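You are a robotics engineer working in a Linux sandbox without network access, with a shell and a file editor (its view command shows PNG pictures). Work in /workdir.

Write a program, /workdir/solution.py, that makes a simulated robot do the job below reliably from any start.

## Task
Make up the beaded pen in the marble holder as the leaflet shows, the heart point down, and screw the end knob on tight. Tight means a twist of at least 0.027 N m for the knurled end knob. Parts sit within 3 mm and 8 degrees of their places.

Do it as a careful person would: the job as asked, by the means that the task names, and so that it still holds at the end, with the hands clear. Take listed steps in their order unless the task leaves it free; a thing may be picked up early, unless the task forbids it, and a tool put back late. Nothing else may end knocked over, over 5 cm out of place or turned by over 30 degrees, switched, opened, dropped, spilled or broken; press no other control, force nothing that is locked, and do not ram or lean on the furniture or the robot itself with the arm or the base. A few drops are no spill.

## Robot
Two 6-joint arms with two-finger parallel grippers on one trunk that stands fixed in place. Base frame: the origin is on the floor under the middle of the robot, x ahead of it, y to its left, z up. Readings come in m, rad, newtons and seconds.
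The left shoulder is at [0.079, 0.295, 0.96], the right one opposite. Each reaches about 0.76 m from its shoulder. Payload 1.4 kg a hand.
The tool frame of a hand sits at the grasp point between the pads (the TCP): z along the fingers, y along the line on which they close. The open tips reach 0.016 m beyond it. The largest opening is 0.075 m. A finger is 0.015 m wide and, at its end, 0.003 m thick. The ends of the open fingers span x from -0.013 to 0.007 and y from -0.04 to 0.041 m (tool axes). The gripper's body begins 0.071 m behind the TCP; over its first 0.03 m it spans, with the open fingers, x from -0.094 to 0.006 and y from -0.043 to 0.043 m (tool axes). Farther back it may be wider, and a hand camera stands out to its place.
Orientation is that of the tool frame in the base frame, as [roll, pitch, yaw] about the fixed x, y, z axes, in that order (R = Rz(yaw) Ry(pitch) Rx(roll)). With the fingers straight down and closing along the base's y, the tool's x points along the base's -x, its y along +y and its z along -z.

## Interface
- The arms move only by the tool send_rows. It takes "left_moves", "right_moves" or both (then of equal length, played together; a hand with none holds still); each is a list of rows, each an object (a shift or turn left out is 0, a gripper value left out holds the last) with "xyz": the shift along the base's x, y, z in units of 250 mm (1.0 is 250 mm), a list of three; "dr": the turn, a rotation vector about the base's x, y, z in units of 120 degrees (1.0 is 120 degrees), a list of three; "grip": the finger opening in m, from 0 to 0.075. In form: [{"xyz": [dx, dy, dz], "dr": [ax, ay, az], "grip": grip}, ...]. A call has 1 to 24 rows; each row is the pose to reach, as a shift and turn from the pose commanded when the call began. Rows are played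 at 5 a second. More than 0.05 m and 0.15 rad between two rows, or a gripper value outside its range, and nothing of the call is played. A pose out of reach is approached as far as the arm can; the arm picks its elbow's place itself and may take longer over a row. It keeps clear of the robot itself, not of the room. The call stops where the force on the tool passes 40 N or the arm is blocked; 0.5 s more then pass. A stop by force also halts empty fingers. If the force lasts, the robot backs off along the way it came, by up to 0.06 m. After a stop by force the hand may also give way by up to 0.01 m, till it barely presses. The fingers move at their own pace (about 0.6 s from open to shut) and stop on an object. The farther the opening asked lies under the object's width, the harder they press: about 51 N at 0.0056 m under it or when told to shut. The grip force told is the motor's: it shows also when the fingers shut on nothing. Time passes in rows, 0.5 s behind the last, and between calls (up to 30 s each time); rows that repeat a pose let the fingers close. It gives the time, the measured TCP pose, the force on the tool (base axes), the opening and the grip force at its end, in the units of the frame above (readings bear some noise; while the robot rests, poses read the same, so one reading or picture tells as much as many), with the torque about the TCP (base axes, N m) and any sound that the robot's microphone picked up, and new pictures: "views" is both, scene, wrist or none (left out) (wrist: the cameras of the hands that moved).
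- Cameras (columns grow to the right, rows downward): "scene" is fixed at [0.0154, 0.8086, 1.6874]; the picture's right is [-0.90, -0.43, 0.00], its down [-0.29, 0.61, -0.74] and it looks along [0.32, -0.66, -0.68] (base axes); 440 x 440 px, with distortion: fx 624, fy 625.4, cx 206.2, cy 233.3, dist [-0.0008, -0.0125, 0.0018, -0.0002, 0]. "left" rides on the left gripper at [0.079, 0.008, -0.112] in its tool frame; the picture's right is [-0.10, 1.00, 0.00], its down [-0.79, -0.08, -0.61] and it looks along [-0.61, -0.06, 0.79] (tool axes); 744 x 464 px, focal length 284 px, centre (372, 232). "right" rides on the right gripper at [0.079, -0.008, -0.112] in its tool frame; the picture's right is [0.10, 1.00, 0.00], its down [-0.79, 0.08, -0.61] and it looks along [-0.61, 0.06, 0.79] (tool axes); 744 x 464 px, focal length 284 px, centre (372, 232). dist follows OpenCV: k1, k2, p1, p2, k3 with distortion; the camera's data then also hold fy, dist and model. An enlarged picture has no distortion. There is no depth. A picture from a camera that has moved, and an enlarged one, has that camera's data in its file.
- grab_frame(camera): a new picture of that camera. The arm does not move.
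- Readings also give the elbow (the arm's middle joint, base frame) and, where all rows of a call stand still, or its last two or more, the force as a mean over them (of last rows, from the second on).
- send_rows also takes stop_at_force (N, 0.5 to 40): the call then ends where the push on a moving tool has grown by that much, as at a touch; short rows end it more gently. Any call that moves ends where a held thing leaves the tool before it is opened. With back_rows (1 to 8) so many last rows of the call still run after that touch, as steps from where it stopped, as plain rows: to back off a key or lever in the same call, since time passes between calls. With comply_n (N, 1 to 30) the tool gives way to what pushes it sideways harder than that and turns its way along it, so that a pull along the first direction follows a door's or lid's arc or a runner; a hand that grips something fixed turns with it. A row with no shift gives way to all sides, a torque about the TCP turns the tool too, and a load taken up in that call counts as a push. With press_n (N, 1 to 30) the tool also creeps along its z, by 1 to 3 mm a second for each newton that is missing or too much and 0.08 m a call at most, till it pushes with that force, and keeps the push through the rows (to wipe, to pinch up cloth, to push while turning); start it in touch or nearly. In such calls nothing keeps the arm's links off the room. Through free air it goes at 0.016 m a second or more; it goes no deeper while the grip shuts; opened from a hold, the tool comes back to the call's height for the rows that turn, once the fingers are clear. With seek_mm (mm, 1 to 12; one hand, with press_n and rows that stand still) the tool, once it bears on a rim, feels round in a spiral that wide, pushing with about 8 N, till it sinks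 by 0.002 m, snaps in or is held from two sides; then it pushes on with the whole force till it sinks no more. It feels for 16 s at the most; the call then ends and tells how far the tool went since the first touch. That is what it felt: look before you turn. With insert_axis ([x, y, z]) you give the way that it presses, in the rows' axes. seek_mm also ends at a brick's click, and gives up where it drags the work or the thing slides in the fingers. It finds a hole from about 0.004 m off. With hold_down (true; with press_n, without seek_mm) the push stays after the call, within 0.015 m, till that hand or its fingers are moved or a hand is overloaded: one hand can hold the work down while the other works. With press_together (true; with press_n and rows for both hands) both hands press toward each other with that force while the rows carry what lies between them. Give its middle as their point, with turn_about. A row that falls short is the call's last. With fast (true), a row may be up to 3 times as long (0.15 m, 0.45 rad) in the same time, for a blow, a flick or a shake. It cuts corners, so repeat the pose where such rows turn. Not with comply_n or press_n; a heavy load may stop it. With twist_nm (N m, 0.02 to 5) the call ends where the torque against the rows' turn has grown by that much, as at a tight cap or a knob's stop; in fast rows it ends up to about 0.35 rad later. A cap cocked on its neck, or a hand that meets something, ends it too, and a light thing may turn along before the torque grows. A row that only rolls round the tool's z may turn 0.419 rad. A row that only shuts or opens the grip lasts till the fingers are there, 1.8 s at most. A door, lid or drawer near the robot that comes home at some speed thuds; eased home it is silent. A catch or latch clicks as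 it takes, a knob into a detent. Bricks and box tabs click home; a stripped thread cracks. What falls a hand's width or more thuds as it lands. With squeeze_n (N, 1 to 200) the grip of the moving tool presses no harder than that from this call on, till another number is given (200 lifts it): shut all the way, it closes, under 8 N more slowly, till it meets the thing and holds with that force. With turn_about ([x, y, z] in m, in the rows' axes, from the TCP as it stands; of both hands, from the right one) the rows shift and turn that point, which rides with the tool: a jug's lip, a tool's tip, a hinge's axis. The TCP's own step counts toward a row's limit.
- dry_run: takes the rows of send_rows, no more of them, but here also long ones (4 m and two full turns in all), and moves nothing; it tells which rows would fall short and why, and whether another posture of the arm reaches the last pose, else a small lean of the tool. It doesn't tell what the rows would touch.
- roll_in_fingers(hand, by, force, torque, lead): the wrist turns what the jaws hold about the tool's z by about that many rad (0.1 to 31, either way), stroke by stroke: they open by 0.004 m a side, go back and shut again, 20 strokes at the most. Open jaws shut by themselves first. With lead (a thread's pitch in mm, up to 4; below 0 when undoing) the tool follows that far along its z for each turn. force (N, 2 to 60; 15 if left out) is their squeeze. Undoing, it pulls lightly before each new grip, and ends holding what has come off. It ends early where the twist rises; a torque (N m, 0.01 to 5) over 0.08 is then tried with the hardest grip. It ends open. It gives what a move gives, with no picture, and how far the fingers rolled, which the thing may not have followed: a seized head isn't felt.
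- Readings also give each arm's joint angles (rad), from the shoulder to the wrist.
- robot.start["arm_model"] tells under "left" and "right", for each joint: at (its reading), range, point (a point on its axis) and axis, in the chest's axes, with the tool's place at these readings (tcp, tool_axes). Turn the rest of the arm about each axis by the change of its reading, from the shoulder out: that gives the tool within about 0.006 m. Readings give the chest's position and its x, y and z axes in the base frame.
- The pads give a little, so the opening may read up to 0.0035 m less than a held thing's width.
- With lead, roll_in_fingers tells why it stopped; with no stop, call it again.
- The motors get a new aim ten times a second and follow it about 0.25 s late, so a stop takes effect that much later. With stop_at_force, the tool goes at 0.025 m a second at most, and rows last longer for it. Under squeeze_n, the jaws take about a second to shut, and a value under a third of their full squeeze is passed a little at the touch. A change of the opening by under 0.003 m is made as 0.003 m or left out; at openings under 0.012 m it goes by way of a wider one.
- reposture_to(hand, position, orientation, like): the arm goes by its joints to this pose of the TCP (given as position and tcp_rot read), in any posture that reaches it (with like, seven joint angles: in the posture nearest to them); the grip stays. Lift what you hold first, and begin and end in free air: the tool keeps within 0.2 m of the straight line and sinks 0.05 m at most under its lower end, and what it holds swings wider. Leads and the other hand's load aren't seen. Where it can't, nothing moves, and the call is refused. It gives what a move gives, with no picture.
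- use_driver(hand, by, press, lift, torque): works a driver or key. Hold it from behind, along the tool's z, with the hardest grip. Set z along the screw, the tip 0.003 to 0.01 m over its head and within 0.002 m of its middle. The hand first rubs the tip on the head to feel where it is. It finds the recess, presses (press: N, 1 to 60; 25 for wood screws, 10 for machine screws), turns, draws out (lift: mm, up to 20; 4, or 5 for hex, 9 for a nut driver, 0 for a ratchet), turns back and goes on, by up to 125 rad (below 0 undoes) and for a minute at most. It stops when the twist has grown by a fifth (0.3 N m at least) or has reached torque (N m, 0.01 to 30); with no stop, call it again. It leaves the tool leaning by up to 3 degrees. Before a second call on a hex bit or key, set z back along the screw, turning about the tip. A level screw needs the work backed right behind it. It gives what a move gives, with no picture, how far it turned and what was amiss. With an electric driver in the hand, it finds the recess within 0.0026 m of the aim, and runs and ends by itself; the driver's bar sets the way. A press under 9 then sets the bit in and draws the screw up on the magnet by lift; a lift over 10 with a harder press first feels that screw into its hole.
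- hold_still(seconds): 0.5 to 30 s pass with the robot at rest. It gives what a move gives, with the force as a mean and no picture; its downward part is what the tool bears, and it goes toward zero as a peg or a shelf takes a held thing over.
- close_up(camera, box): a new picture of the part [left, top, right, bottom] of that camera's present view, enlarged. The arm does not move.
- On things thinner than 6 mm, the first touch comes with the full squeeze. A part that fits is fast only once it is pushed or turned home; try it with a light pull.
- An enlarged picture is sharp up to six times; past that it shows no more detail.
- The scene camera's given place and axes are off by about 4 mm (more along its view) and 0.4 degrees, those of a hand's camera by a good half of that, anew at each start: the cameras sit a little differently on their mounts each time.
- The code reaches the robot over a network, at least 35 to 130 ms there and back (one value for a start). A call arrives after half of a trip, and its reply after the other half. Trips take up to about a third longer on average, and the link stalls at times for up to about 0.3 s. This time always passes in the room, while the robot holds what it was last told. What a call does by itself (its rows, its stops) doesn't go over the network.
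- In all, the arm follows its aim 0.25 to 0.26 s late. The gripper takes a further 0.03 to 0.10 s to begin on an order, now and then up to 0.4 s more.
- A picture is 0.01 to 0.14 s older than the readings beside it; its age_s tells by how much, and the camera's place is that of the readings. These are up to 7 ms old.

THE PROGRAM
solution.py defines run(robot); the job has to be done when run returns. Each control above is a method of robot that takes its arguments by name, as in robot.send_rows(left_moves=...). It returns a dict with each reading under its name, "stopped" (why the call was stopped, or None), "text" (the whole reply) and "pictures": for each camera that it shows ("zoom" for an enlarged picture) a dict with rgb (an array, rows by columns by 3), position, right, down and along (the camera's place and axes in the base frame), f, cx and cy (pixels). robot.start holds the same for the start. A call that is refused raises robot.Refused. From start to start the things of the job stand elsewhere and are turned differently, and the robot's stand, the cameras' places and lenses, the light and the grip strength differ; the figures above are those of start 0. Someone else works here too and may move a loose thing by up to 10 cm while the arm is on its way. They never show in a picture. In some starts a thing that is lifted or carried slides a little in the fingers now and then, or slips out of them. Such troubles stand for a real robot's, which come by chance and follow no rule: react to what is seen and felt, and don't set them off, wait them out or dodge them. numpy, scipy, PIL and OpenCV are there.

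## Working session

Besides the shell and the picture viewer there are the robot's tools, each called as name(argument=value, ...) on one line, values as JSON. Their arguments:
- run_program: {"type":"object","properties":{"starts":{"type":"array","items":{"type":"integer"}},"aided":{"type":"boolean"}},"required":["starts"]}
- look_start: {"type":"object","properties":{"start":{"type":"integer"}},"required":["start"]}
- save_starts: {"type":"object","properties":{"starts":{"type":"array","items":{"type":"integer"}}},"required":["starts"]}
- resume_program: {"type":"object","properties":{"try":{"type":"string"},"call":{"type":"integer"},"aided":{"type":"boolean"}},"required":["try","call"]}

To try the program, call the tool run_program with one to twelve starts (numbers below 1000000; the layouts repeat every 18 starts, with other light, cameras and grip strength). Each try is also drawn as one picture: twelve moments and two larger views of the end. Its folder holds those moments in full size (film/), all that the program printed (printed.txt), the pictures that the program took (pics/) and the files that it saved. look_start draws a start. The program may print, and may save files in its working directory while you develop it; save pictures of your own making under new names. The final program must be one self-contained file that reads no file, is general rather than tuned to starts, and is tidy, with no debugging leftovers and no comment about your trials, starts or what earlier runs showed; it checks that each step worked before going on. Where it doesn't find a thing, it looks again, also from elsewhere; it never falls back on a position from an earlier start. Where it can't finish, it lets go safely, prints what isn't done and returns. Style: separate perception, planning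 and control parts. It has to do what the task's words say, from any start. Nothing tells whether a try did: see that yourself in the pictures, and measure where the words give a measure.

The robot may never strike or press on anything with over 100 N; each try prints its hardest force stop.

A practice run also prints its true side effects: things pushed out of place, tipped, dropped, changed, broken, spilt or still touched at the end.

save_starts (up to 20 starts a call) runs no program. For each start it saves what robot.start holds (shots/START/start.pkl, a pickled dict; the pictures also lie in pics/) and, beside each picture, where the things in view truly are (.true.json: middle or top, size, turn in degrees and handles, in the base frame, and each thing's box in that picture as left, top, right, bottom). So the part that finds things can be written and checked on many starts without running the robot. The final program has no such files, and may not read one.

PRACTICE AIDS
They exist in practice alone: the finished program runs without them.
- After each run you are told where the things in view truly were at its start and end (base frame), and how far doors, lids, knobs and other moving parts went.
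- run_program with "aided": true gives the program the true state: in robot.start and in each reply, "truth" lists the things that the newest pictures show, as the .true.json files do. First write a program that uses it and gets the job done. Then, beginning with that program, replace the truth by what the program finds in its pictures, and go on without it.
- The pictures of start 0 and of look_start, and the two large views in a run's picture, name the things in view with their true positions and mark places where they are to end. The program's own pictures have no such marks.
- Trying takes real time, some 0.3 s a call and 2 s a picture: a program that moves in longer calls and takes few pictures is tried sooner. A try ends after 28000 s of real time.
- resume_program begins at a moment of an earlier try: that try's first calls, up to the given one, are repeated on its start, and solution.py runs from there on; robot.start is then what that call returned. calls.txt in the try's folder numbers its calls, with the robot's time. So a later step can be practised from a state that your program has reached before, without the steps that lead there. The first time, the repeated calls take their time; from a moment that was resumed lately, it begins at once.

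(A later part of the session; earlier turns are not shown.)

```bash
cd /workdir; cat src/40_plan.py src/45_grasp.py
```

```text
# =============================================================================
# Planning: free space, routes and places to look from
# =============================================================================

FULL_OPENING = 0.075
TRAVEL_GAP, ARM_GAP = 0.025, 0.035      # kept from all things when travelling, and on top of that from the other arm
SURROUNDINGS = [Block(box_points(0.28, 1.4, 0, 0)[:4], 0.0, 0.90),          # the robot's own stand
                Wall(np.array([0, 0.62, 0]), np.array([0, -1.0, 0])), Wall(np.array([0, -0.62, 0]), np.array([0, 1.0, 0]))]

# Poses of the left hand from which the table is mapped: x, y, z, and yaw, tilt and lean in degrees.
SURVEY_POSES = ((0.28, 0.36, 1.02, 10, 5, 0), (0.39, 0.34, 0.95, -45, 25, 0), (0.38, 0.24, 1.02, 35, 25, -15),
                (0.28, 0.18, 0.94, -10, 22, 20), (0.39, 0.12, 0.93, 30, 20, 0), (0.37, 0.06, 1.02, -60, 5, -10),
                (0.30, 0.00, 0.96, 0, 5, 0), (0.38, -0.05, 0.98, -30, 30, 15))


def ground(height):
    return Block(np.zeros(2), 10.0, height)


@functools.cache
def hand_spheres(millimetres):
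    """Rows of x, y, z and radius that fill the fingers and their rail, finely at the tips."""
    spheres = []
    for piece, (spacing, radius) in zip(hand_pieces(millimetres / 1000),
                                        2 * [(0.004, 0.0), (0.011, 0.003), (0.025, 0.006)] + [(0.032, 0.008)]):
        corners = piece.reshape(2, 2, 2, 3)
        blends = [np.linspace([1, 0], [0, 1], 1 + int(np.ceil(norm(np.diff(corners, axis=k)).max() / spacing)))
                  for k in range(3)]
        centres = np.einsum("ai,bj,ck,ijkx->abcx", *blends, corners).reshape(-1, 3)
        spheres.append(np.column_stack([centres, np.full(len(centres), radius)]))
    return np.vstack(spheres)


@dataclass(eq=False)
class OtherArm:
    """The other arm as an obstacle."""

    centres: np.ndarray
    radii: np.ndarray

    def gap(self, points, radii=0.0):
        reach = self.radii[:, None] + np.max(radii) + ARM_GAP + FAR
        near = np.all((points > (self.centres - reach).min(0)) & (points < (self.centres + reach).max(0)), -1)
        gaps = np.full(points.shape[:-1], np.inf)
        gaps[near] = (cdist(points[near], self.centres) - self.radii).min(1) - ARM_GAP
        return np.minimum(gaps - radii, FAR)


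class Planner:
    """Finds postures and routes for one arm. A hand is described by its opening and its load, if any."""

    def __init__(self, model):
        self.model = model
        self.base = model.chain.points[0]
        self.mirror = np.sign(self.base[1])
        self.parked = model.joints_for(np.array([0.24, 0.40 * self.mirror, 1.0]), tool_rotation(0, 0))[0]

    def parked_obstacle(self):
        return self.as_obstacle(self.parked)

    def survey_postures(self, lowest, stray):
        """stray, from -1 to 1, shifts and turns all the poses a little."""
        for x, y, z, *angles in SURVEY_POSES:
            yaw, tilt, lean = np.radians(angles) * [self.mirror, 1, self.mirror]
            R = tool_rotation(yaw + 0.15 * stray, tilt) @ rot([lean, 0, 0])
            joints, reached = self.model.joints_for(np.array([x, (y + 0.03 * stray) * self.mirror, max(z, lowest)]), R)
            if reached:
                yield joints

    def postures(self, p, R, seed=None):
        """Joints for tool poses, and a cost that grows as they get awkward and is infinite where they fail."""
        q, reached = self.model.joints_for(p, R, seed)
        limits = self.model.chain.limits
        room = np.minimum(q - limits[:, 0], limits[:, 1] - q).min(-1)
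        strain = np.max([0 * room, (0.28 - room) / 0.22, (0.95 - q[..., 2]) / 0.5, (q[..., 2] - 2.3) / 0.55,
                         (np.abs(q[..., 4] - np.pi / 2) - 0.8) / 0.55], 0)
        return q, np.where(reached & (strain < 1), strain ** 2, np.inf)

    def spheres(self, joints, opening, load=None, coarse=False):
        """Centres and radii of spheres that cover the arm and its load."""
        p, R, points, _ = self.model.forward(np.asarray(joints))
        hand = ([(-0.044, 0, -0.07, 0.07), (-0.012, 0, -0.015, 0.025 + opening / 2)] if coarse
                else hand_spheres(round(1000 * opening)))
        camera = self.model.mount_place + [0.008, 0, -0.008]
        local = [hand, [(-0.044, 0, z, 0.035) for z in (-0.105, -0.135, -0.165, -0.195)],
                 [(*camera, 0.022)], [(x, 0, camera[2], 0.012) for x in (0.005, 0.025, 0.045, 0.062)]]
        if load:
            reach, radius = (ROD_TOP - 0.003, 0.006) if load.kind is BARREL else (0, norm(load.kind.points).max())
            local.append([(*(load.offset + z * load.turn[:, 2]), radius) for z in np.arange(-reach, reach + 1e-3, 0.019)])
        local = np.vstack(local)
        links = [(1, 2, share, 0.05) for share in ((0, 0.25, 0.5, 0.75) if coarse else (0.75,))]
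        links += [(2, 3, share, 0.05) for share in (0, 0.2, 0.4, 0.6, 0.8)] + [(3, 4, share, 0.042) for share in (0, 1)]
        centres = np.stack([(1 - share) * points[..., a, :] + share * points[..., b, :] for a, b, share, _ in links], -2)
        return (np.concatenate([p[..., None, :] + local[:, :3] @ np.swapaxes(R, -1, -2), centres], -2),
                np.r_[local[:, 3], [link[3] for link in links]])

    def as_obstacle(self, joints, opening=FULL_OPENING, load=None):
        """This arm in one or more postures, for the other arm to keep clear of."""
        centres, radii = self.spheres(joints, opening, load, coarse=True)
        return OtherArm(centres.reshape(-1, 3), np.broadcast_to(radii, centres.shape[:-1]).ravel())

    def gap(self, joints, obstacles, opening, load=None):
        """For each posture, how far the arm stays from the obstacles."""
        centres, radii = self.spheres(joints, opening, load)
        return np.min([thing.gap(centres, radii).min(-1) for thing in obstacles], 0).clip(None, FAR)

    def stations(self):
        """A stock of easy postures over the table, with their camera's place and axes."""
        x, y, z, yaw, tilt = np.random.default_rng(0).uniform([0.18, -0.45, 0.82, -1.3, -0.1],
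                                                              [0.62, 0.50, 1.08, 1.3, 1.2], (12000, 5)).T
        p = np.column_stack([x, y, z])
        R = tool_rotation(heading(p - self.base) + yaw, tilt)
        q, cost = self.postures(p, R)
        return (q[cost < 0.4], *self.model.camera(p[cost < 0.4], R[cost < 0.4]))

    def route(self, start, goal, obstacles, opening, load=None):
        """Postures between which the joints can run straight from start to goal, or None."""
        ends = np.array([start, goal])
        end_places, end_turns = self.model.pose(ends)
        end_gaps = self.gap(ends, obstacles, opening, load)

        def clear(joints):
            from_ends = norm(self.model.pose(joints)[0][:, None] - end_places)
            needed = (end_gaps - 0.003 + 0.2 * from_ends).min(1).clip(None, TRAVEL_GAP)
            return self.gap(joints, obstacles, opening, load) >= needed

        def passable(a, b):
            return clear(np.linspace(a, b, 3 + int(np.abs(b - a).max() / 0.03))).all()

        if passable(start, goal):
            return [goal]
        vias = [self.parked]
        for q, p, R in zip(ends, end_places, end_turns):
            up, back = combinations_of([0.04, 0.09, 0.16], [0.0, 0.05, 0.12])
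            lifted, cost = self.postures(p + up[:, None] * UP + back[:, None] * level(heading(self.base - p)),
                                         np.broadcast_to(R, (len(up), 3, 3)), q)
            vias += list(lifted[np.isfinite(cost)])
        stock = self.stations[0]
        vias = np.vstack([vias, stock[np.argsort(cdist(stock, ends).sum(1))[:800:16]]])
        nodes = np.vstack([ends, vias[clear(vias)]])
        places = self.model.pose(nodes)[0]
        lengths, checked = cdist(places, places) + 0.1 * cdist(nodes, nodes) + 0.08, {}
        while len(checked) < 250:
            total, before = dijkstra(lengths, indices=1, return_predecessors=True)
            if np.isinf(total[0]):
                break
            way = [0]
            while way[-1] != 1:
                way.append(before[way[-1]])
            for a, b in zip(way, way[1:]):
                if (a, b) not in checked:
                    checked[a, b] = passable(nodes[a], nodes[b])
                if not checked[a, b]:
                    lengths[a, b] = lengths[b, a] = np.inf
                    break
            else:
                return list(nodes[way[1:]])
        return None

    def outlooks(self, target, screens):
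        """Stations whose camera sees the target past the fingers and the screens, and its offset from the target."""
        joints, places, axes = self.stations
        right, down, depth = np.einsum("ni,nij->jn", target - places, axes)
        framed = (depth > 0.13) & (np.abs(right) < 0.8 * depth) & (np.abs(down + 0.45 * depth) < 0.17 * depth)
        joints, offsets = joints[framed], places[framed] - target
        line = target + np.linspace(0.1, 0.9, 33)[:, None, None] * offsets
        free = np.min([thing.gap(line).min(0) for thing in screens], 0) > 0.005
        return joints[free], offsets[free]

    def viewpoints(self, target, now, earlier, obstacles, screens, opening, load=None):
        """Postures for a close look at the target, best first, well off the earlier cameras' lines of sight."""
        joints, offsets = self.outlooks(target, screens)
        steepness = angle_between(offsets, UP) - np.radians(52 if earlier else 38)
        cost = 6 * np.abs(norm(offsets) - 0.2) + np.abs(steepness) + 0.12 * norm(joints - now)
        for place in earlier:
            cost += 3 * np.maximum(np.radians(50) - angle_between(offsets, place - target), 0)
        order = np.argsort(cost)[:40]
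        return [joints[k] for k in order if self.gap(joints[k], obstacles, opening, load) > TRAVEL_GAP]

    def watchpoints(self, target, part, worker_view, now, obstacles, screens):
        """Postures from which a part in the other hand and the target below it show best, each from another side.

        The line of sight has to cross that of the other hand's camera, and yet to pass between its fingers.
        """
        joints, offsets = self.outlooks(target, screens)
        across = np.abs(np.sin(heading(offsets) - heading(worker_view.place - target)))
        steep = np.maximum(np.radians(55) - angle_between(offsets, UP), 0)
        merit = across / np.maximum(norm(offsets), 0.25) * np.exp(-steep - 0.05 * norm(joints - now))
        sectors = np.round(heading(offsets) / np.radians(8))
        order = np.concatenate([[]] + [np.flatnonzero(sectors == sector)[np.argsort(-merit[sectors == sector])[:12]]
                                       for sector in set(sectors[across > 0.5])]).astype(int)
        order = order[self.gap(joints[order], obstacles, FULL_OPENING) > TRAVEL_GAP] if len(order) else order
        below, best = target + turned_solid([(4, 0), (4, -30)], 6), {}
        for k in order:
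            if len(best.setdefault(sectors[k], [])) < 4:
                view = View(self.model, joints[k], FULL_OPENING, None, worker_view.hands[0])
                merit[k] *= bulk_in_sight(view, part) * np.mean(~hidden(view, below, hand_solids(view))) ** 2
                best[sectors[k]].append(k)
        chosen = [max(ks, key=lambda k: merit[k]) for ks in best.values()]
        return [joints[k] for k in sorted(chosen, key=lambda k: -merit[k]) if merit[k] > 0]
# =============================================================================
# Planning: grasps, and where a held part goes
# =============================================================================

STANDOFF = 0.04         # the last stretch before a grasp or a release is straight down
HOVER = 0.010           # between a part and the pen or the holder while it is lined up
INSERTION = 0.026       # of the barrel into the socket before it is let go
FIRST_TURN = np.radians(30)     # of the knob before it is let go
FLIP = rot([np.pi, 0, 0])


@dataclass(eq=False)
class Grasp:
    planner: Planner
    load: Load
    flip: np.ndarray        # from the part's frame as it was found to its frame as it is held
    opening: float
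    cost: float

    def tool_pose(self, part):
        return self.load.tool_pose(part.p, part.R @ self.flip)

    def load_at(self, part, p, opening):
        """What the hand holds after shutting to that opening at that place."""
        planned_p, R = self.tool_pose(part)
        load = replace(self.load, offset=self.load.offset + (planned_p - p) @ R * [1, 0, 1])
        if not -0.0045 < opening - load.width < 0.002:
            raise Setback(f"the fingers have not got the {part.kind.name} properly")
        if part.kind is BARREL and (opening < 0.0103) != (load.width < 0.0103):     # flats for corners, or the reverse
            load.turn, load.width = load.turn @ spin(np.pi / 6), 0.0215 - load.width
        return load


def pad_point(R, height, opening):
    """Where to take a point at that height over a surface, as deep between the pads as the tips allow; or None."""
    lean = np.clip(-R[2, 0] / np.sin(np.radians(25)), -1, 1)
    for depth in PAD_DEPTHS:
        pad = np.array([0.001 + 0.33 * lean * (depth - 0.007), 0, depth])
        if height + ((fingertips(opening) - pad) @ R[2]).min() > 0.0002:
            return pad
    return None


def holds_for_pen(part):
    """Ways to hold a part with the jaws across its bore, as (flip, tool rotation, point, width, drawback)."""
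    kind = part.kind
    grips, tilts, flips = combinations_of(kind.grips, kind.tilts, [np.eye(3), FLIP][:1 + kind.reversible])
    R = part.R @ flips @ tool_rotation(np.radians(grips[:, 0]), np.radians(tilts))
    drawbacks = grips[:, 3] + 0.6 * R[:, 2, 1] ** 2 + ((tilts - (68 if kind is BARREL else 25)) / 50) ** 2
    return zip(flips, R, part.p + grips[:, 2:3] * part.axis, grips[:, 1], drawbacks)


def loose_holds(part):
    """Ways to hold a part with level jaws, good enough to move it elsewhere on the table."""
    upright = part.axis[2] > 0.9
    steps = np.arange(0, 360, 15 if part.kind.is_ball or upright and part.kind is not HEART else 90)
    for yaw, tilt in zip(*combinations_of(np.radians(steps), np.radians([-15, 0, 15, 30, 40, 47]))):
        R = tool_rotation(heading(part.R[:, 1]) + yaw, tilt)
        width, endwise = np.ptp(part.points @ R[:, 1]), not part.kind.is_ball and abs(R[:, 1] @ part.axis) > 0.5
        if width > 0.04:
            continue
        for aside in (0, -0.003, 0.003) if endwise else (0,):
            point = part.at(0 if endwise else part.kind.grips[0][2]) + aside * np.cross(R[:, 1], UP)
            yield np.eye(3), R, point, width, 0.3 * endwise + 100 * abs(aside)


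def candidate_grasps(planner, part, holds, floor):
    """Each hold whose fingertips stay above the floor, with roomy and with snug jaws, cheapest first."""
    grasps = []
    for flip, R, point, width, drawback in holds:
        if R[2, 2] > -0.55 or abs(R[2, 1]) > 0.55:
            continue
        swerve = abs(wrap(np.arctan2(-R[0, 1], R[1, 1]) - heading(point - planner.base)))
        for spare, snugness in ((0.012, 0.0), (0.006, 0.25)):
            pad = pad_point(R, point[2] - floor, width + spare)
            if pad is not None and swerve < 2.3:
                load = Load(part.kind, pad + (part.p - point) @ R, R.T @ part.R @ flip, width, R)
                cost = drawback + snugness + 30 * (pad[2] - PAD_DEPTHS[0]) + 0.15 * swerve
                grasps.append(Grasp(planner, load, flip, round(width + spare, 3), cost))
    return sorted(grasps, key=lambda grasp: grasp.cost)


def find_grasps(planner, scene, part, holds, other_arm, onward_cost=lambda load: 0.0, worst=np.inf):
    """The cheapest holds that the arm can take without touching anything else, best first."""
    support = scene.support(part)
    if support and part.kind is BARREL:
        floor, sunk = part.foot - REST_BED, 0.0
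    else:       # the map is taken to be out by as much as the part's foot is off its support
        floor, sunk = part.foot, (support.top if support else scene.table) - part.foot
    around = scene.obstacles(without=(part, support)) + SURROUNDINGS + [other_arm]
    lifts = (sunk + np.array([0, 0.3, 1]) * STANDOFF)[:, None, None] * UP
    waiting, found = candidate_grasps(planner, part, holds, floor), []
    while waiting and waiting[0].cost < min([worst] + [grasp.cost for grasp in found]):
        batch, waiting = waiting[:48], waiting[48:]
        p, R = map(np.array, zip(*(grasp.tool_pose(part) for grasp in batch)))
        joints, strain = planner.postures(p + lifts, R)
        for opening in {grasp.opening for grasp in batch}:
            chosen = np.flatnonzero(np.isfinite(strain.max(0)) & [grasp.opening == opening for grasp in batch])
            if len(chosen):
                gaps = planner.gap(joints[:, chosen], around, opening).min(0)
                clear = (gaps > 0.001) & (planner.gap(joints[0, chosen], [ground(floor + sunk)], opening) > 0)
                for k, gap in zip(chosen[clear], gaps[clear]):
                    cost = batch[k].cost + strain[:, k].max() + 1.5 * max(1 - gap / 0.009, 0) ** 2
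                    if cost < worst and np.isfinite(onward_cost(batch[k].load)):
                        found.append(replace(batch[k], cost=cost + onward_cost(batch[k].load)))
    return sorted(found, key=lambda grasp: grasp.cost)


def target_of(scene, kind, count):
    """Where a part goes on: the point that its lower end has to pass, and how far past that it is carried."""
    if kind is BARREL:
        return scene.holder, INSERTION
    return scene.pen.at(ROD_TOP), 0.002 if kind is KNOB else ROD_TOP - stack_top(count) - 0.003


def plan_delivery(planner, scene, load, count, other_arm):
    """The cost and the part's rotation of the best way to bring a load to the pen or the holder."""
    kind = load.kind
    target, travel = target_of(scene, kind, count)
    turns = spin(scene.socket_yaw + np.arange(6) * np.pi / 3 if kind is BARREL else np.radians(np.arange(0, 360, 10)))
    heights = kind.height / 2 + np.array([HOVER + 0.02, 0, -travel])
    p, R = load.tool_pose(target + heights[:, None, None] * UP, turns)
    joints, strain = planner.postures(p, R)
    costs = strain.max(0) + 0.3 * np.abs(wrap(heading(np.cross(R[:, :, 1], UP)) - heading(target - planner.base)))
    chosen = np.flatnonzero(np.isfinite(costs))
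    if len(chosen):
        around = scene.obstacles(without=(scene.pen,)) + SURROUNDINGS + [ground(scene.table), other_arm]
        gap = planner.gap(joints[:, chosen], around, load.width + 0.012).min(0)
        costs[chosen] += np.where(gap > 0.004, np.maximum(1 - gap / 0.02, 0) ** 2, np.inf)
    if kind is KNOB:
        costs = np.maximum(costs, np.roll(costs, round(np.degrees(FIRST_TURN) / 10)))
    return costs.min(), turns[costs.argmin()]


def free_spots(scene):
    """Places on the bare table, among the known things and well clear of each."""
    known = [np.atleast_2d(block.corners)[:, :2] for block in scene.blocks if block.top < scene.table + HOLDER_HEIGHT]
    known += [point[:2] for point in [scene.holder] + scene.soundings + [p.p for p in scene.parts if p.identified]]
    hull = cv2.convexHull(np.vstack(known).astype(np.float32))[:, 0]
    room = ndimage.distance_transform_edt(scene.bare)[::10, ::10] * CELL
    spots = GRID[::10, ::10][room > 0.025]
    spots = np.column_stack([spots, np.full(len(spots), scene.table + 0.002)])
    apart = np.min([thing.gap(spots) for thing in scene.obstacles()], 0)
    return spots[(apart > 0.03) & (Block(hull.astype(float), 0.015, 0.0).aside(spots) < 0)]


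def plan_put_downs(planner, scene, load, other_arm):
    """Ways to set a load down on the table as it lay, or a round bead in any steady way: (cost, tool pose, part)."""
    spots, turns = free_spots(scene), spin(np.radians(np.arange(0, 360, 30))) @ load.picked_with
    if load.kind.is_ball:
        turns = np.vstack([turns, tool_rotation(*combinations_of(np.radians(np.arange(-150, 181, 30)),
                                                                 np.radians([-25, -10, 10, 30, 45])))])
        slope = np.abs(turns[:, 2] @ load.turn[:, 2])
        turns = turns[(slope > np.cos(np.radians(14))) | (slope < np.cos(np.radians(60)))]
    if not len(spots) or not len(turns):
        return []
    spots, R = combinations_of(spots[np.argsort(norm(spots[:, :2] - [0.42, 0.05]))[:60:2]], turns)
    lowest = np.vstack([load.offset + load.kind.points @ load.turn.T, fingertips(load.width + 0.008)])
    p = spots - apply(R, load.offset)
    p[:, 2] = scene.table - (R[:, 2] @ lowest.T).min(1)
    joints, strain = planner.postures(np.array([p + 0.002 * UP, p + STANDOFF * UP]), R)
    chosen = np.flatnonzero(np.isfinite(strain.max(0)))
    if not len(chosen):
        return []
    gap = planner.gap(joints[:, chosen], scene.obstacles() + SURROUNDINGS + [other_arm], load.width + 0.012, load).min(0)
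    under = planner.gap(joints[0, chosen], [ground(scene.table)], load.width + 0.008)
    ways = []
    for k in chosen[(gap > 0.008) & (under > 0)]:
        part = load.part(p[k], R[k])
        if load.kind.is_ball:
            part.R = np.eye(3) if abs(part.axis[2]) > 0.9 else lying_along(part.axis * np.sign(part.axis[2] + 1e-9))
        cost = strain[:, k].max() + 3 * norm(spots[k, :2] - [0.42, 0.05]) + 0.5 * load.kind.is_ball * (part.axis[2] < 0.9)
        ways.append((cost, (p[k] + (scene.table_at(p[k]) - scene.table) * UP, R[k]), part))
    return sorted(ways, key=lambda way: way[0])


class FetchPlan:
    """Works out which arm takes a part and how, and whether the part must first be moved to a better place."""

    DETOUR = 1.2        # the cost of setting a part down and taking it again

    def __init__(self, planners, scene, count):
        self.scene, self.count, self.deliveries = scene, count, {}
        self.arms = [(one, other.parked_obstacle) for one, other in (planners, planners[::-1])]

    def delivery_cost(self, planner, other_arm, load):
        key = (planner, *np.round(load.turn[:, 2], 2), round(load.width, 4))
        if key not in self.deliveries:
            self.deliveries[key] = plan_delivery(planner, self.scene, load, self.count, other_arm)[0]
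        return self.deliveries[key]

    def direct(self, scene, part):
        """The cost and the grasp of the best way straight to the pen."""
        best = (np.inf, None)
        for planner, other_arm in sorted(self.arms, key=lambda arm: norm(arm[0].base - part.p)):
            onward = functools.partial(self.delivery_cost, planner, other_arm)
            for grasp in find_grasps(planner, scene, part, holds_for_pen(part), other_arm, onward, best[0])[:1]:
                best = min(best, (grasp.cost, grasp), key=lambda way: way[0])
        return best

    def detours(self, scene, part):
        """Some ways by way of a free spot, as (cost, grasp, tool pose at the spot). The part is taken in that scene."""
        emptied = replace(self.scene, parts=[other for other in self.scene.parts if other is not part])
        for planner, other_arm in self.arms:
            grasps = find_grasps(planner, scene, part, loose_holds(part), other_arm)
            for grasp in grasps[:12:3] if part.kind.is_ball else grasps[:1]:
                tried = set()
                for cost, pose, moved in plan_put_downs(planner, emptied, grasp.load, other_arm):
                    way = (*np.round(1.6 * moved.axis), *np.round(moved.p[:2] / 0.12))
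                    if way not in tried and len(tried) < (4 if part.kind.is_ball else 14):
                        tried.add(way)
                        yield self.DETOUR + 0.5 * (grasp.cost + cost) + self.direct(emptied, moved)[0], grasp, pose

    def best(self, part, may_detour):
        """The grasp, and the tool pose at which to set the part down if it cannot go straight to the pen."""
        cost, grasp = self.direct(self.scene, part)
        ways = [(cost, grasp, None)]
        if cost > self.DETOUR + 0.8 and (may_detour or grasp is None):
            ways += self.detours(self.scene, part)
        cost, grasp, pose = min(ways, key=lambda way: way[0])
        if np.isinf(cost):
            raise Setback(f"there is no way to take the {part.kind.name}")
        return grasp, pose


def plan_clearing(planners, scene, part):
    """The grasp and the put-down pose for a part that the standing pen would make hard to take; else None."""
    later = replace(scene, pen=standing_pen(scene.holder))
    plan = FetchPlan(planners, later, BEADS.index(part.kind) if part.kind in BEADS else len(BEADS))
    cost = plan.direct(later, part)[0]
    if cost < plan.DETOUR + 0.8:
        return None
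    return min([(cost, None)] + [(cost, way) for cost, *way in plan.detours(scene, part)], key=lambda way: way[0])[1]


def plan_strokes(planner, scene, other_arm):
    """The best clockwise sweep for turning the knob: its cost, the tool's rotations along it, and the pad point."""
    around = scene.obstacles(without=(scene.pen,)) + SURROUNDINGS + [ground(scene.table), other_arm]
    knob = scene.pen.at(KNOB_SEAT + KNOB.grips[0][2])
    yaws = heading(knob - planner.base) + np.radians(np.arange(110, -111, -10))
    best = (np.inf, None, None)
    for tilt in np.radians([10, 20, 30, 40, 50, 60]):
        R = tool_rotation(yaws, tilt)
        pad = pad_point(R[0], 0.0065, 0.014)
        joints, strain = planner.postures(knob - R @ pad, R)
        strain[planner.gap(joints, around, 0.03) < 0.015] = np.inf
        for steps in range(4, 11):
            for first in range(len(yaws) - steps):
                cost = strain[first:first + steps + 1].max() + 6 / steps + 0.5 * tilt + 0.01 * abs(first + steps / 2 - 11)
                if cost < best[0]:
                    best = (cost, R[first:first + steps + 1], pad)
    return best
```

```bash
cd /workdir; cat src/50_control.py src/55_crew.py src/57_screw.py
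```

```text
# =============================================================================
# Control
# =============================================================================

ROW_SHIFT, ROW_TURN, ROWS_PER_CALL = 0.25, np.radians(120), 24
SHOULDER, WRIST = 1, [3, 4]     # the joint that lifts the whole arm, and the two that bend the wrist


class JointLag:
    """Running estimate of how far each joint trails its aim: a droop, and friction against the motion."""

    def __init__(self):
        self.state = np.column_stack([np.zeros(6), np.array([3.0, 10.0, 8.0, 4.5, 5.5, 6.0]) * 1e-3])
        self.doubt = np.array([np.diag([0.005, 0.3 * friction]) ** 2 for friction in self.friction])

    @property
    def droop(self):
        return self.state[:, 0]

    @property
    def friction(self):
        return self.state[:, 1]

    def learn(self, directions, lags, travel):
        """One Kalman step from a move through free air."""
        self.doubt += np.diag([0.0007 + 0.012 * min(travel, 0.6), 0.0002 + 0.003 * min(travel, 0.6)]) ** 2
        for j in np.flatnonzero(directions):
            slope = np.array([1.0, directions[j]])
            gain = self.doubt[j] @ slope / (slope @ self.doubt[j] @ slope + 0.001 ** 2)
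            self.state[j] += gain * np.clip(lags[j] - slope @ self.state[j], -0.015, 0.015)
            self.doubt[j] -= np.outer(gain, slope @ self.doubt[j])
        self.state[:] = np.clip(self.state, [-0.04, 0.001], [0.04, 0.025])


class Arm:
    """Moves one arm to true poses, making up for the friction and the play in its joints."""

    PLAY = np.array([2.5, 0.5, 0.0, 0.5, 1.8, 0.7]) * 1e-3      # rad by which a link trails its motor

    def __init__(self, robot, side):
        self.robot, self.side = robot, side
        self.model = ArmModel(robot.start, side)
        self.planner = Planner(self.model)
        self.joints = self.model.chain.rest.copy()
        self.read(robot.start)
        self.aim = self.motors.copy()
        self.lag = JointLag()
        self.partner = self.load = None

    def read(self, reply):
        """Take in the readings; the tool's pose refines the coarsely given joint angles."""
        q = np.array(reply[self.side + "_joint angles"])[MOVING_JOINTS]
        p, R, jacobian = self.model.chain.jacobian(q)
        turned = Rotation.from_euler("xyz", reply[self.side + "_tcp_rot"]).as_matrix()
        slopes = np.vstack([np.eye(6), 6 * jacobian[:3], jacobian[3:]])
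        misses = np.r_[np.zeros(6), 6 * (reply[self.side + "_position"] - p), rotvec(turned @ R.T)]
        self.motors = q + np.linalg.lstsq(slopes, misses, rcond=None)[0]
        self.joints = np.clip(self.joints, self.motors - self.PLAY, self.motors + self.PLAY)
        self.opening = reply[self.side + "_grip_width"]

    @property
    def pose(self):
        return self.model.pose(self.joints)

    def rows_for(self, aims):
        """Rows that lead the commanded pose through the joint aims."""
        from_p, from_R = self.model.chain.pose(self.aim)
        return [{"xyz": ((p - from_p) / ROW_SHIFT).tolist(), "dr": (rotvec(R @ from_R.T) / ROW_TURN).tolist()}
                for p, R in zip(*self.model.chain.pose(aims))]

    def subdivided(self, aims):
        """The aims, with more in between where a row would be too long."""
        path = np.vstack([self.aim, aims])
        p, R = self.model.chain.pose(path)
        counts = np.maximum(norm(np.diff(p, axis=0)) / 0.043, norm(rotvec(R[1:] @ np.swapaxes(R[:-1], 1, 2))) / 0.135)
        return np.vstack([np.linspace(a, b, 2 + int(count))[1:] for a, b, count in zip(path, path[1:], counts)])

    def send(self, aims, grip=None, **options):
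        """Play joint aims, one a row. Tells whether the twist that was asked for ended the move."""
        aims = self.subdivided(aims)
        for first in range(0, len(aims), ROWS_PER_CALL):
            batch = aims[first:first + ROWS_PER_CALL]
            rows = self.rows_for(batch)
            if grip is not None:
                rows[0]["grip"] = float(grip)
            reply = self.robot.send_rows(**{self.side + "_moves": rows}, **options)
            self.read(reply)
            self.partner.read(reply)
            fell_short = "out of reach" in reply["text"]
            self.aim = self.motors + fell_short * self.lag.droop if reply["stopped"] or fell_short else batch[-1]
            if self.load and self.opening < 0.5 * self.load.width:
                kind, self.load = self.load.kind, None
                raise Setback(f"the {kind.name} has slipped out of the fingers")
            if "torque grew" in (reply["stopped"] or ""):
                return True
            if reply["stopped"] or fell_short:
                raise Setback(f"the {self.side} arm did not get through: {reply['stopped'] or 'out of reach'}")
        return False

    def follow(self, path, free=True, **options):
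        """Run through joint vectors, leading each joint by its friction, and come to rest gently and without strain.

        A move through free air also teaches how much the arm droops here.
        """
        lead, aims, at = np.zeros(6), [self.aim], self.joints
        for q in path:
            moving = np.abs(q - at) > 0.0008
            lead, at = np.where(moving, np.sign(q - at), lead), np.where(moving, q, at)
            aims.append(np.where(lead, q + self.lag.droop + lead * (self.lag.friction + self.PLAY), self.aim))
        last, before = aims[-1], self.motors
        creep = last - np.outer(0.6 ** np.arange(6), np.clip(last - aims[-2], -0.012, 0.012)) * 0.6
        twisted = self.send([*aims[1:-1], *creep, last, last - 0.7 * lead * self.lag.friction], **options)
        if free:
            self.lag.learn(lead, last - self.motors, np.abs(self.motors - before).max())
        return twisted

    def slopes(self, point, joints=None):
        """How each joint shifts a point that rides with the tool."""
        _, _, points, axes = self.model.forward(self.joints if joints is None else joints)
        return np.cross(axes, point - points)

    def raised(self, joints, by):
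        """The posture with the tool higher by that much, through the shoulder alone."""
        return joints + np.eye(6)[SHOULDER] * by / self.slopes(self.model.pose(joints)[0], joints)[SHOULDER, 2]

    def landing(self, point, target):
        """By how much a point of the tool would miss the target if the shoulder sank, and a wrist that would mend it."""
        slopes, joints = self.slopes(point), self.joints.copy()
        miss = norm(point + slopes[SHOULDER] * (target - point)[2] / slopes[SHOULDER, 2] - target)
        joints[WRIST] += np.linalg.solve(slopes[WRIST + [SHOULDER]].T, target - point)[:2]
        return miss, joints

    def dip(self, by):
        """Lower the tool slowly by the shoulder alone, so that the other joints' friction plays no part."""
        self.follow(np.linspace(self.joints, self.raised(self.joints, -by), 2 + int(abs(by) / 0.002))[1:], free=False)

    def swing_to(self, target):
        """Run the joints straight to a posture, easing in and out."""
        p, R = self.model.pose(np.linspace(self.joints, target, 12))
        length = norm(np.diff(p, axis=0)).max() * 11
        angle = norm(rotvec(R[1:] @ np.swapaxes(R[:-1], 1, 2))).max() * 11
        count = int(np.ceil(max(length / 0.035, angle / 0.11, 1e-3)))
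        shares = np.r_[0.4, np.ones(count - 1), 0.45, 0.15] if count > 2 else np.ones(count)
        self.follow(self.joints + (np.cumsum(shares) / shares.sum())[:, None] * (target - self.joints))

    def move(self, p, R, step=0.02, pivot=(0, 0, 0), **options):
        """Carry the tool to a pose, with the pivot (a point in its frame) going straight."""
        at, turned = self.pose
        start, end, swing = at + turned @ pivot, p + R @ pivot, rotvec(R @ turned.T)
        count = int(np.ceil(max(norm(end - start) / step, norm(swing) / 0.1, 1e-3)))
        shares = np.arange(1, count + 1)[:, None] / count
        turns = rot(shares * swing) @ turned
        path, reached = self.model.joints_for(start + shares * (end - start) - turns @ pivot, turns, self.joints)
        if not reached.all():
            raise Setback(f"the {self.side} arm cannot reach there")
        return self.follow(path, **options)

    def settle(self, p, R, tolerance=0.0007, tries=4):
        """Go to a pose through free air, and correct what it is missed by."""
        for _ in range(tries):
            at, turned = self.pose
            if norm(at - p) < tolerance and norm(rotvec(turned @ R.T)) < 0.015:
                break
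            self.move(p, R)

    def shift(self, by, **options):
        p, R = self.pose
        self.move(p + by, R, **options)

    def open(self, opening):
        """Set the fingers apart, which lets go of any load."""
        self.load = None
        if abs(opening - self.opening) > 0.002:
            self.send([self.aim] * 4, grip=min(opening, FULL_OPENING))

    def shut(self, squeeze):
        """Close the fingers till they rest on something or on each other."""
        self.send([self.aim] * 7, grip=0.0, squeeze_n=squeeze)
        for _ in range(4):
            before = self.opening
            self.send([self.aim] * 2)
            if before - self.opening < 0.0004:
                break

    def view(self, picture=None):
        return View(self.model, self.joints, self.opening, picture, (*self.partner.pose, self.partner.opening))

    def look(self):
        """A whole picture of the hand's camera."""
        return self.view(self.robot.grab_frame(camera=self.side)["pictures"][self.side])

    def zoom(self, points, margin=0.0):
        """An enlarged picture that takes in the given points, with a margin in metres around them."""
        whole = self.view()
        points = np.atleast_2d(points)
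        pixels = whole.project(points)
        extent = np.ptp(pixels, axis=0) + 2 * margin * whole.f / max(whole.depth(points).min(), 0.05)
        size = whole.size * np.clip(np.max(extent / whole.size), 1 / 6, 1)
        corner = np.clip((pixels.min(0) + pixels.max(0) - size) / 2, 0, whole.size - size)
        box = np.round(np.r_[corner, corner + size]).astype(int).tolist()
        return self.view(self.robot.close_up(camera=self.side, box=box)["pictures"]["zoom"])
class Crew:
    """Both arms, as they move and look about among the things on the table."""

    ABOVE_ALL = 0.86        # a floor to keep to while the table is unknown
    ABOVE_PEN = 0.985       # the lowest survey height once the pen may stand anywhere

    def __init__(self, robot):
        self.arms = left, right = Arm(robot, "left"), Arm(robot, "right")
        left.partner, right.partner = right, left
        self.scene = self.walls = None
        self.surveys = 0
        self.random = np.random.default_rng(0)

    @property
    def planners(self):
        return [arm.planner for arm in self.arms]

    def things(self):
        known = self.scene.obstacles() + [ground(self.scene.table)] if self.scene else [ground(self.ABOVE_ALL)]
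        return known + SURROUNDINGS

    def obstacles(self, arm):
        other = arm.partner
        return self.things() + [other.planner.as_obstacle(other.joints, other.opening, other.load)]

    def try_travel(self, arm, goal):
        """Bring an arm to a posture, round all that is in the way. Tells whether there was a route."""
        route = arm.planner.route(arm.joints, goal, self.obstacles(arm), arm.opening, arm.load)
        for joints in route or ():
            arm.swing_to(joints)
        return route is not None

    def travel(self, arm, p, R):
        goal, reached = arm.model.joints_for(p, R)
        if not (reached and self.try_travel(arm, goal)):
            raise Setback(f"the {arm.side} arm finds no way to its work")

    def park(self, arm):
        if np.abs(arm.joints - arm.planner.parked).max() > 0.05 and not self.try_travel(arm, arm.planner.parked):
            raise Setback(f"the {arm.side} arm finds no way back")

    def rise(self, arm):
        """Lift a hand straight up till it and its load are clear of everything, or as far as it reaches."""
        p, R = arm.pose
        heights = np.arange(0.0, 0.17, 0.01)
        joints, reached = arm.model.joints_for(p + heights[:, None] * UP, R, arm.joints)
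        done = (arm.planner.gap(joints, self.things(), arm.opening, arm.load) > 0.01) | ~np.r_[reached[1:], False]
        if not done[0]:
            arm.shift(heights[done.argmax()] * UP, step=0.012, free=False)

    def withdraw(self):
        """Take both hands out of the work, the nearer to its parking place first."""
        for arm in self.arms:
            if not arm.load and arm.opening < 0.02:
                arm.open(arm.opening + 0.010)
            self.rise(arm)
        for arm in sorted(self.arms, key=lambda arm: norm(arm.joints - arm.planner.parked)):
            self.park(arm)

    def survey(self, with_pen):
        """Map the table afresh; the first pictures also calibrate the arms. Later surveys look from other places."""
        views, self.surveys = [], self.surveys + 1
        for arm in self.arms:
            if not arm.load:
                arm.open(FULL_OPENING)
            stray = self.random.uniform(-1, 1) * (self.surveys > 1)
            for joints in arm.planner.survey_postures(self.ABOVE_PEN if with_pen else 0.0, stray):
                if self.try_travel(arm, joints):
                    views.append(arm.look())
            self.park(arm)
        if self.walls is None:
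            self.calibrate(views)
        earlier = self.scene
        self.scene = read_scene(views, self.walls, earlier and earlier.table, with_pen)
        self.scene.soundings = earlier.soundings if earlier else []

    def calibrate(self, views):
        matches = match_features(views)
        if len(matches) < 8 or calibrate([arm.model for arm in self.arms], views, matches) > 1.0:
            raise Setback("the pictures do not fit together")
        self.walls = find_leaflets(triangulate_features(views, matches))
        for arm in self.arms:
            arm.planner = Planner(arm.model)

    def inspect(self, points, margin, subject=None):
        """Enlarged pictures of a place from two sides, by one arm."""
        target = np.mean(np.atleast_2d(points), 0)
        screens = self.scene.obstacles(without=self.scene.parts + [subject])
        for arm in sorted(self.arms, key=lambda arm: norm(arm.planner.base - target) + 0.2 * bool(arm.load)):
            self.park(arm.partner)
            views = []
            while len(views) < 2:
                options = arm.planner.viewpoints(target, arm.joints, [view.place for view in views],
                                                 self.obstacles(arm), screens, arm.opening, arm.load)
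                if self.surveys > 1:
                    options = list(self.random.permutation(options[:10]))
                if not any(self.try_travel(arm, joints) for joints in options[:6]):
                    break
                views.append(arm.zoom(points, margin))
            else:
                return views
        raise Setback("no camera can get a close look")

    def watch_posts(self, worker, target, lowest):
        """Set the idle hand's camera to watch from the side, at one place after another.

        lowest is the deepest pose that the worker will take.
        """
        watcher = worker.partner
        sweep = np.array([worker.joints, worker.model.joints_for(*lowest, worker.joints)[0]])
        busy = worker.planner.as_obstacle(sweep, worker.opening, worker.load)
        screens = self.scene.obstacles(without=self.scene.parts + [self.scene.pen])
        view = View(worker.model, sweep.mean(0), worker.opening)
        options = watcher.planner.watchpoints(target, worker.load.part(view.tcp, view.tool), view, watcher.joints,
                                              self.things() + [busy], screens)
        return (joints for joints in options[:5] if self.try_travel(watcher, joints))
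class Screwing:
    """Turns the knob home in strokes, with the hand swinging round the pen."""

    SQUEEZE, FIRM_SQUEEZE = 16, 22      # N; harder pads would wring the barrel round in its socket
    TIGHT, FIRM = 0.03, 0.04            # N m
    SEATED = 0.0175                     # at most, between the middles of the knob and the last bead
    MOST_TURN = np.radians(3600)
    OPENING = 0.03

    def __init__(self, crew):
        self.crew, self.scene = crew, crew.scene
        plans = [(*plan_strokes(arm.planner, self.scene, arm.partner.planner.parked_obstacle), arm) for arm in crew.arms]
        cost, turns, self.pad, self.arm = min(plans, key=lambda plan: plan[0])
        if np.isinf(cost):
            raise Setback("no hand can swing round the knob")
        self.first, self.last = turns[0], turns[-1]
        self.height = seat_of(KNOB, len(BEADS))

    def pose(self, R, lift=0.0):
        """The tool pose with the pads about the knob."""
        return self.scene.pen.at(self.height + KNOB.grips[0][2]) + lift * UP - R @ self.pad, R

    def look(self, lift=0.0):
        """Locate the pen from both ends of the swing. Tells whether the knob is down on the beads."""
        scene, views = self.scene, []
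        for R in (self.last, self.first):
            self.arm.move(*self.pose(R, lift), pivot=self.pad)
            views.append(self.arm.zoom([scene.pen.at(-0.02), scene.pen.at(self.height)], 0.014))
        scene.pen, views = locate_pen(views, scene.pen, len(BEADS), Part(KNOB, scene.pen.at(self.height)), slack=0.0003)
        scene.holder = scene.pen.at(MOUTH_LEVEL)
        knob = height_on_pen(views, scene.pen, KNOB, self.height)
        bead = height_on_pen(views, scene.pen, BEADS[-1], seat_of(BEADS[-1], len(BEADS) - 1))
        if knob is None or bead is None:
            raise Setback("the knob does not show over the beads")
        self.height = knob
        return knob - bead < self.SEATED

    def stroke(self, R, squeeze, **options):
        """Take the knob, swing to that rotation while setting the pen upright, and let go. Tells whether it resisted."""
        arm = self.arm
        arm.move(*self.pose(self.first), pivot=self.pad)
        arm.settle(*self.pose(self.first), tolerance=0.0012, tries=2)
        arm.shut(squeeze)
        if not 0.010 < arm.opening < 0.0155:
            raise Setback("the fingers have missed the knob")
        self.scene.pen = standing_pen(self.scene.holder)
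        resisted = arm.move(*self.pose(R), pivot=self.pad, free=False, **options)
        arm.open(self.OPENING)
        return resisted

    def run(self):
        self.crew.park(self.arm.partner)
        self.arm.open(self.OPENING)
        self.crew.travel(self.arm, *self.pose(self.last, STANDOFF))
        self.look(0.03)
        self.turn_home()
        self.set_upright()

    def turn_home(self):
        """Go on till the knob is seen to be down and has stood the twist twice running; then pull it up firmly."""
        stood = 0
        for count in range(1, int(self.MOST_TURN / norm(rotvec(self.last @ self.first.T)))):
            stood = stood + 1 if self.stroke(self.last, self.SQUEEZE, twist_nm=self.TIGHT) else 0
            if (stood >= 2 or count % 7 == 0) and self.look() and stood >= 2:
                self.stroke(self.last, self.FIRM_SQUEEZE, twist_nm=self.FIRM)
                return
        raise Setback("the knob does not come tight")

    def set_upright(self):
        for _ in range(4):
            self.look()
            if angle_between(self.scene.pen.axis, UP) < np.radians(0.9):
                return
            self.stroke(self.first, KNOB.squeeze)
```

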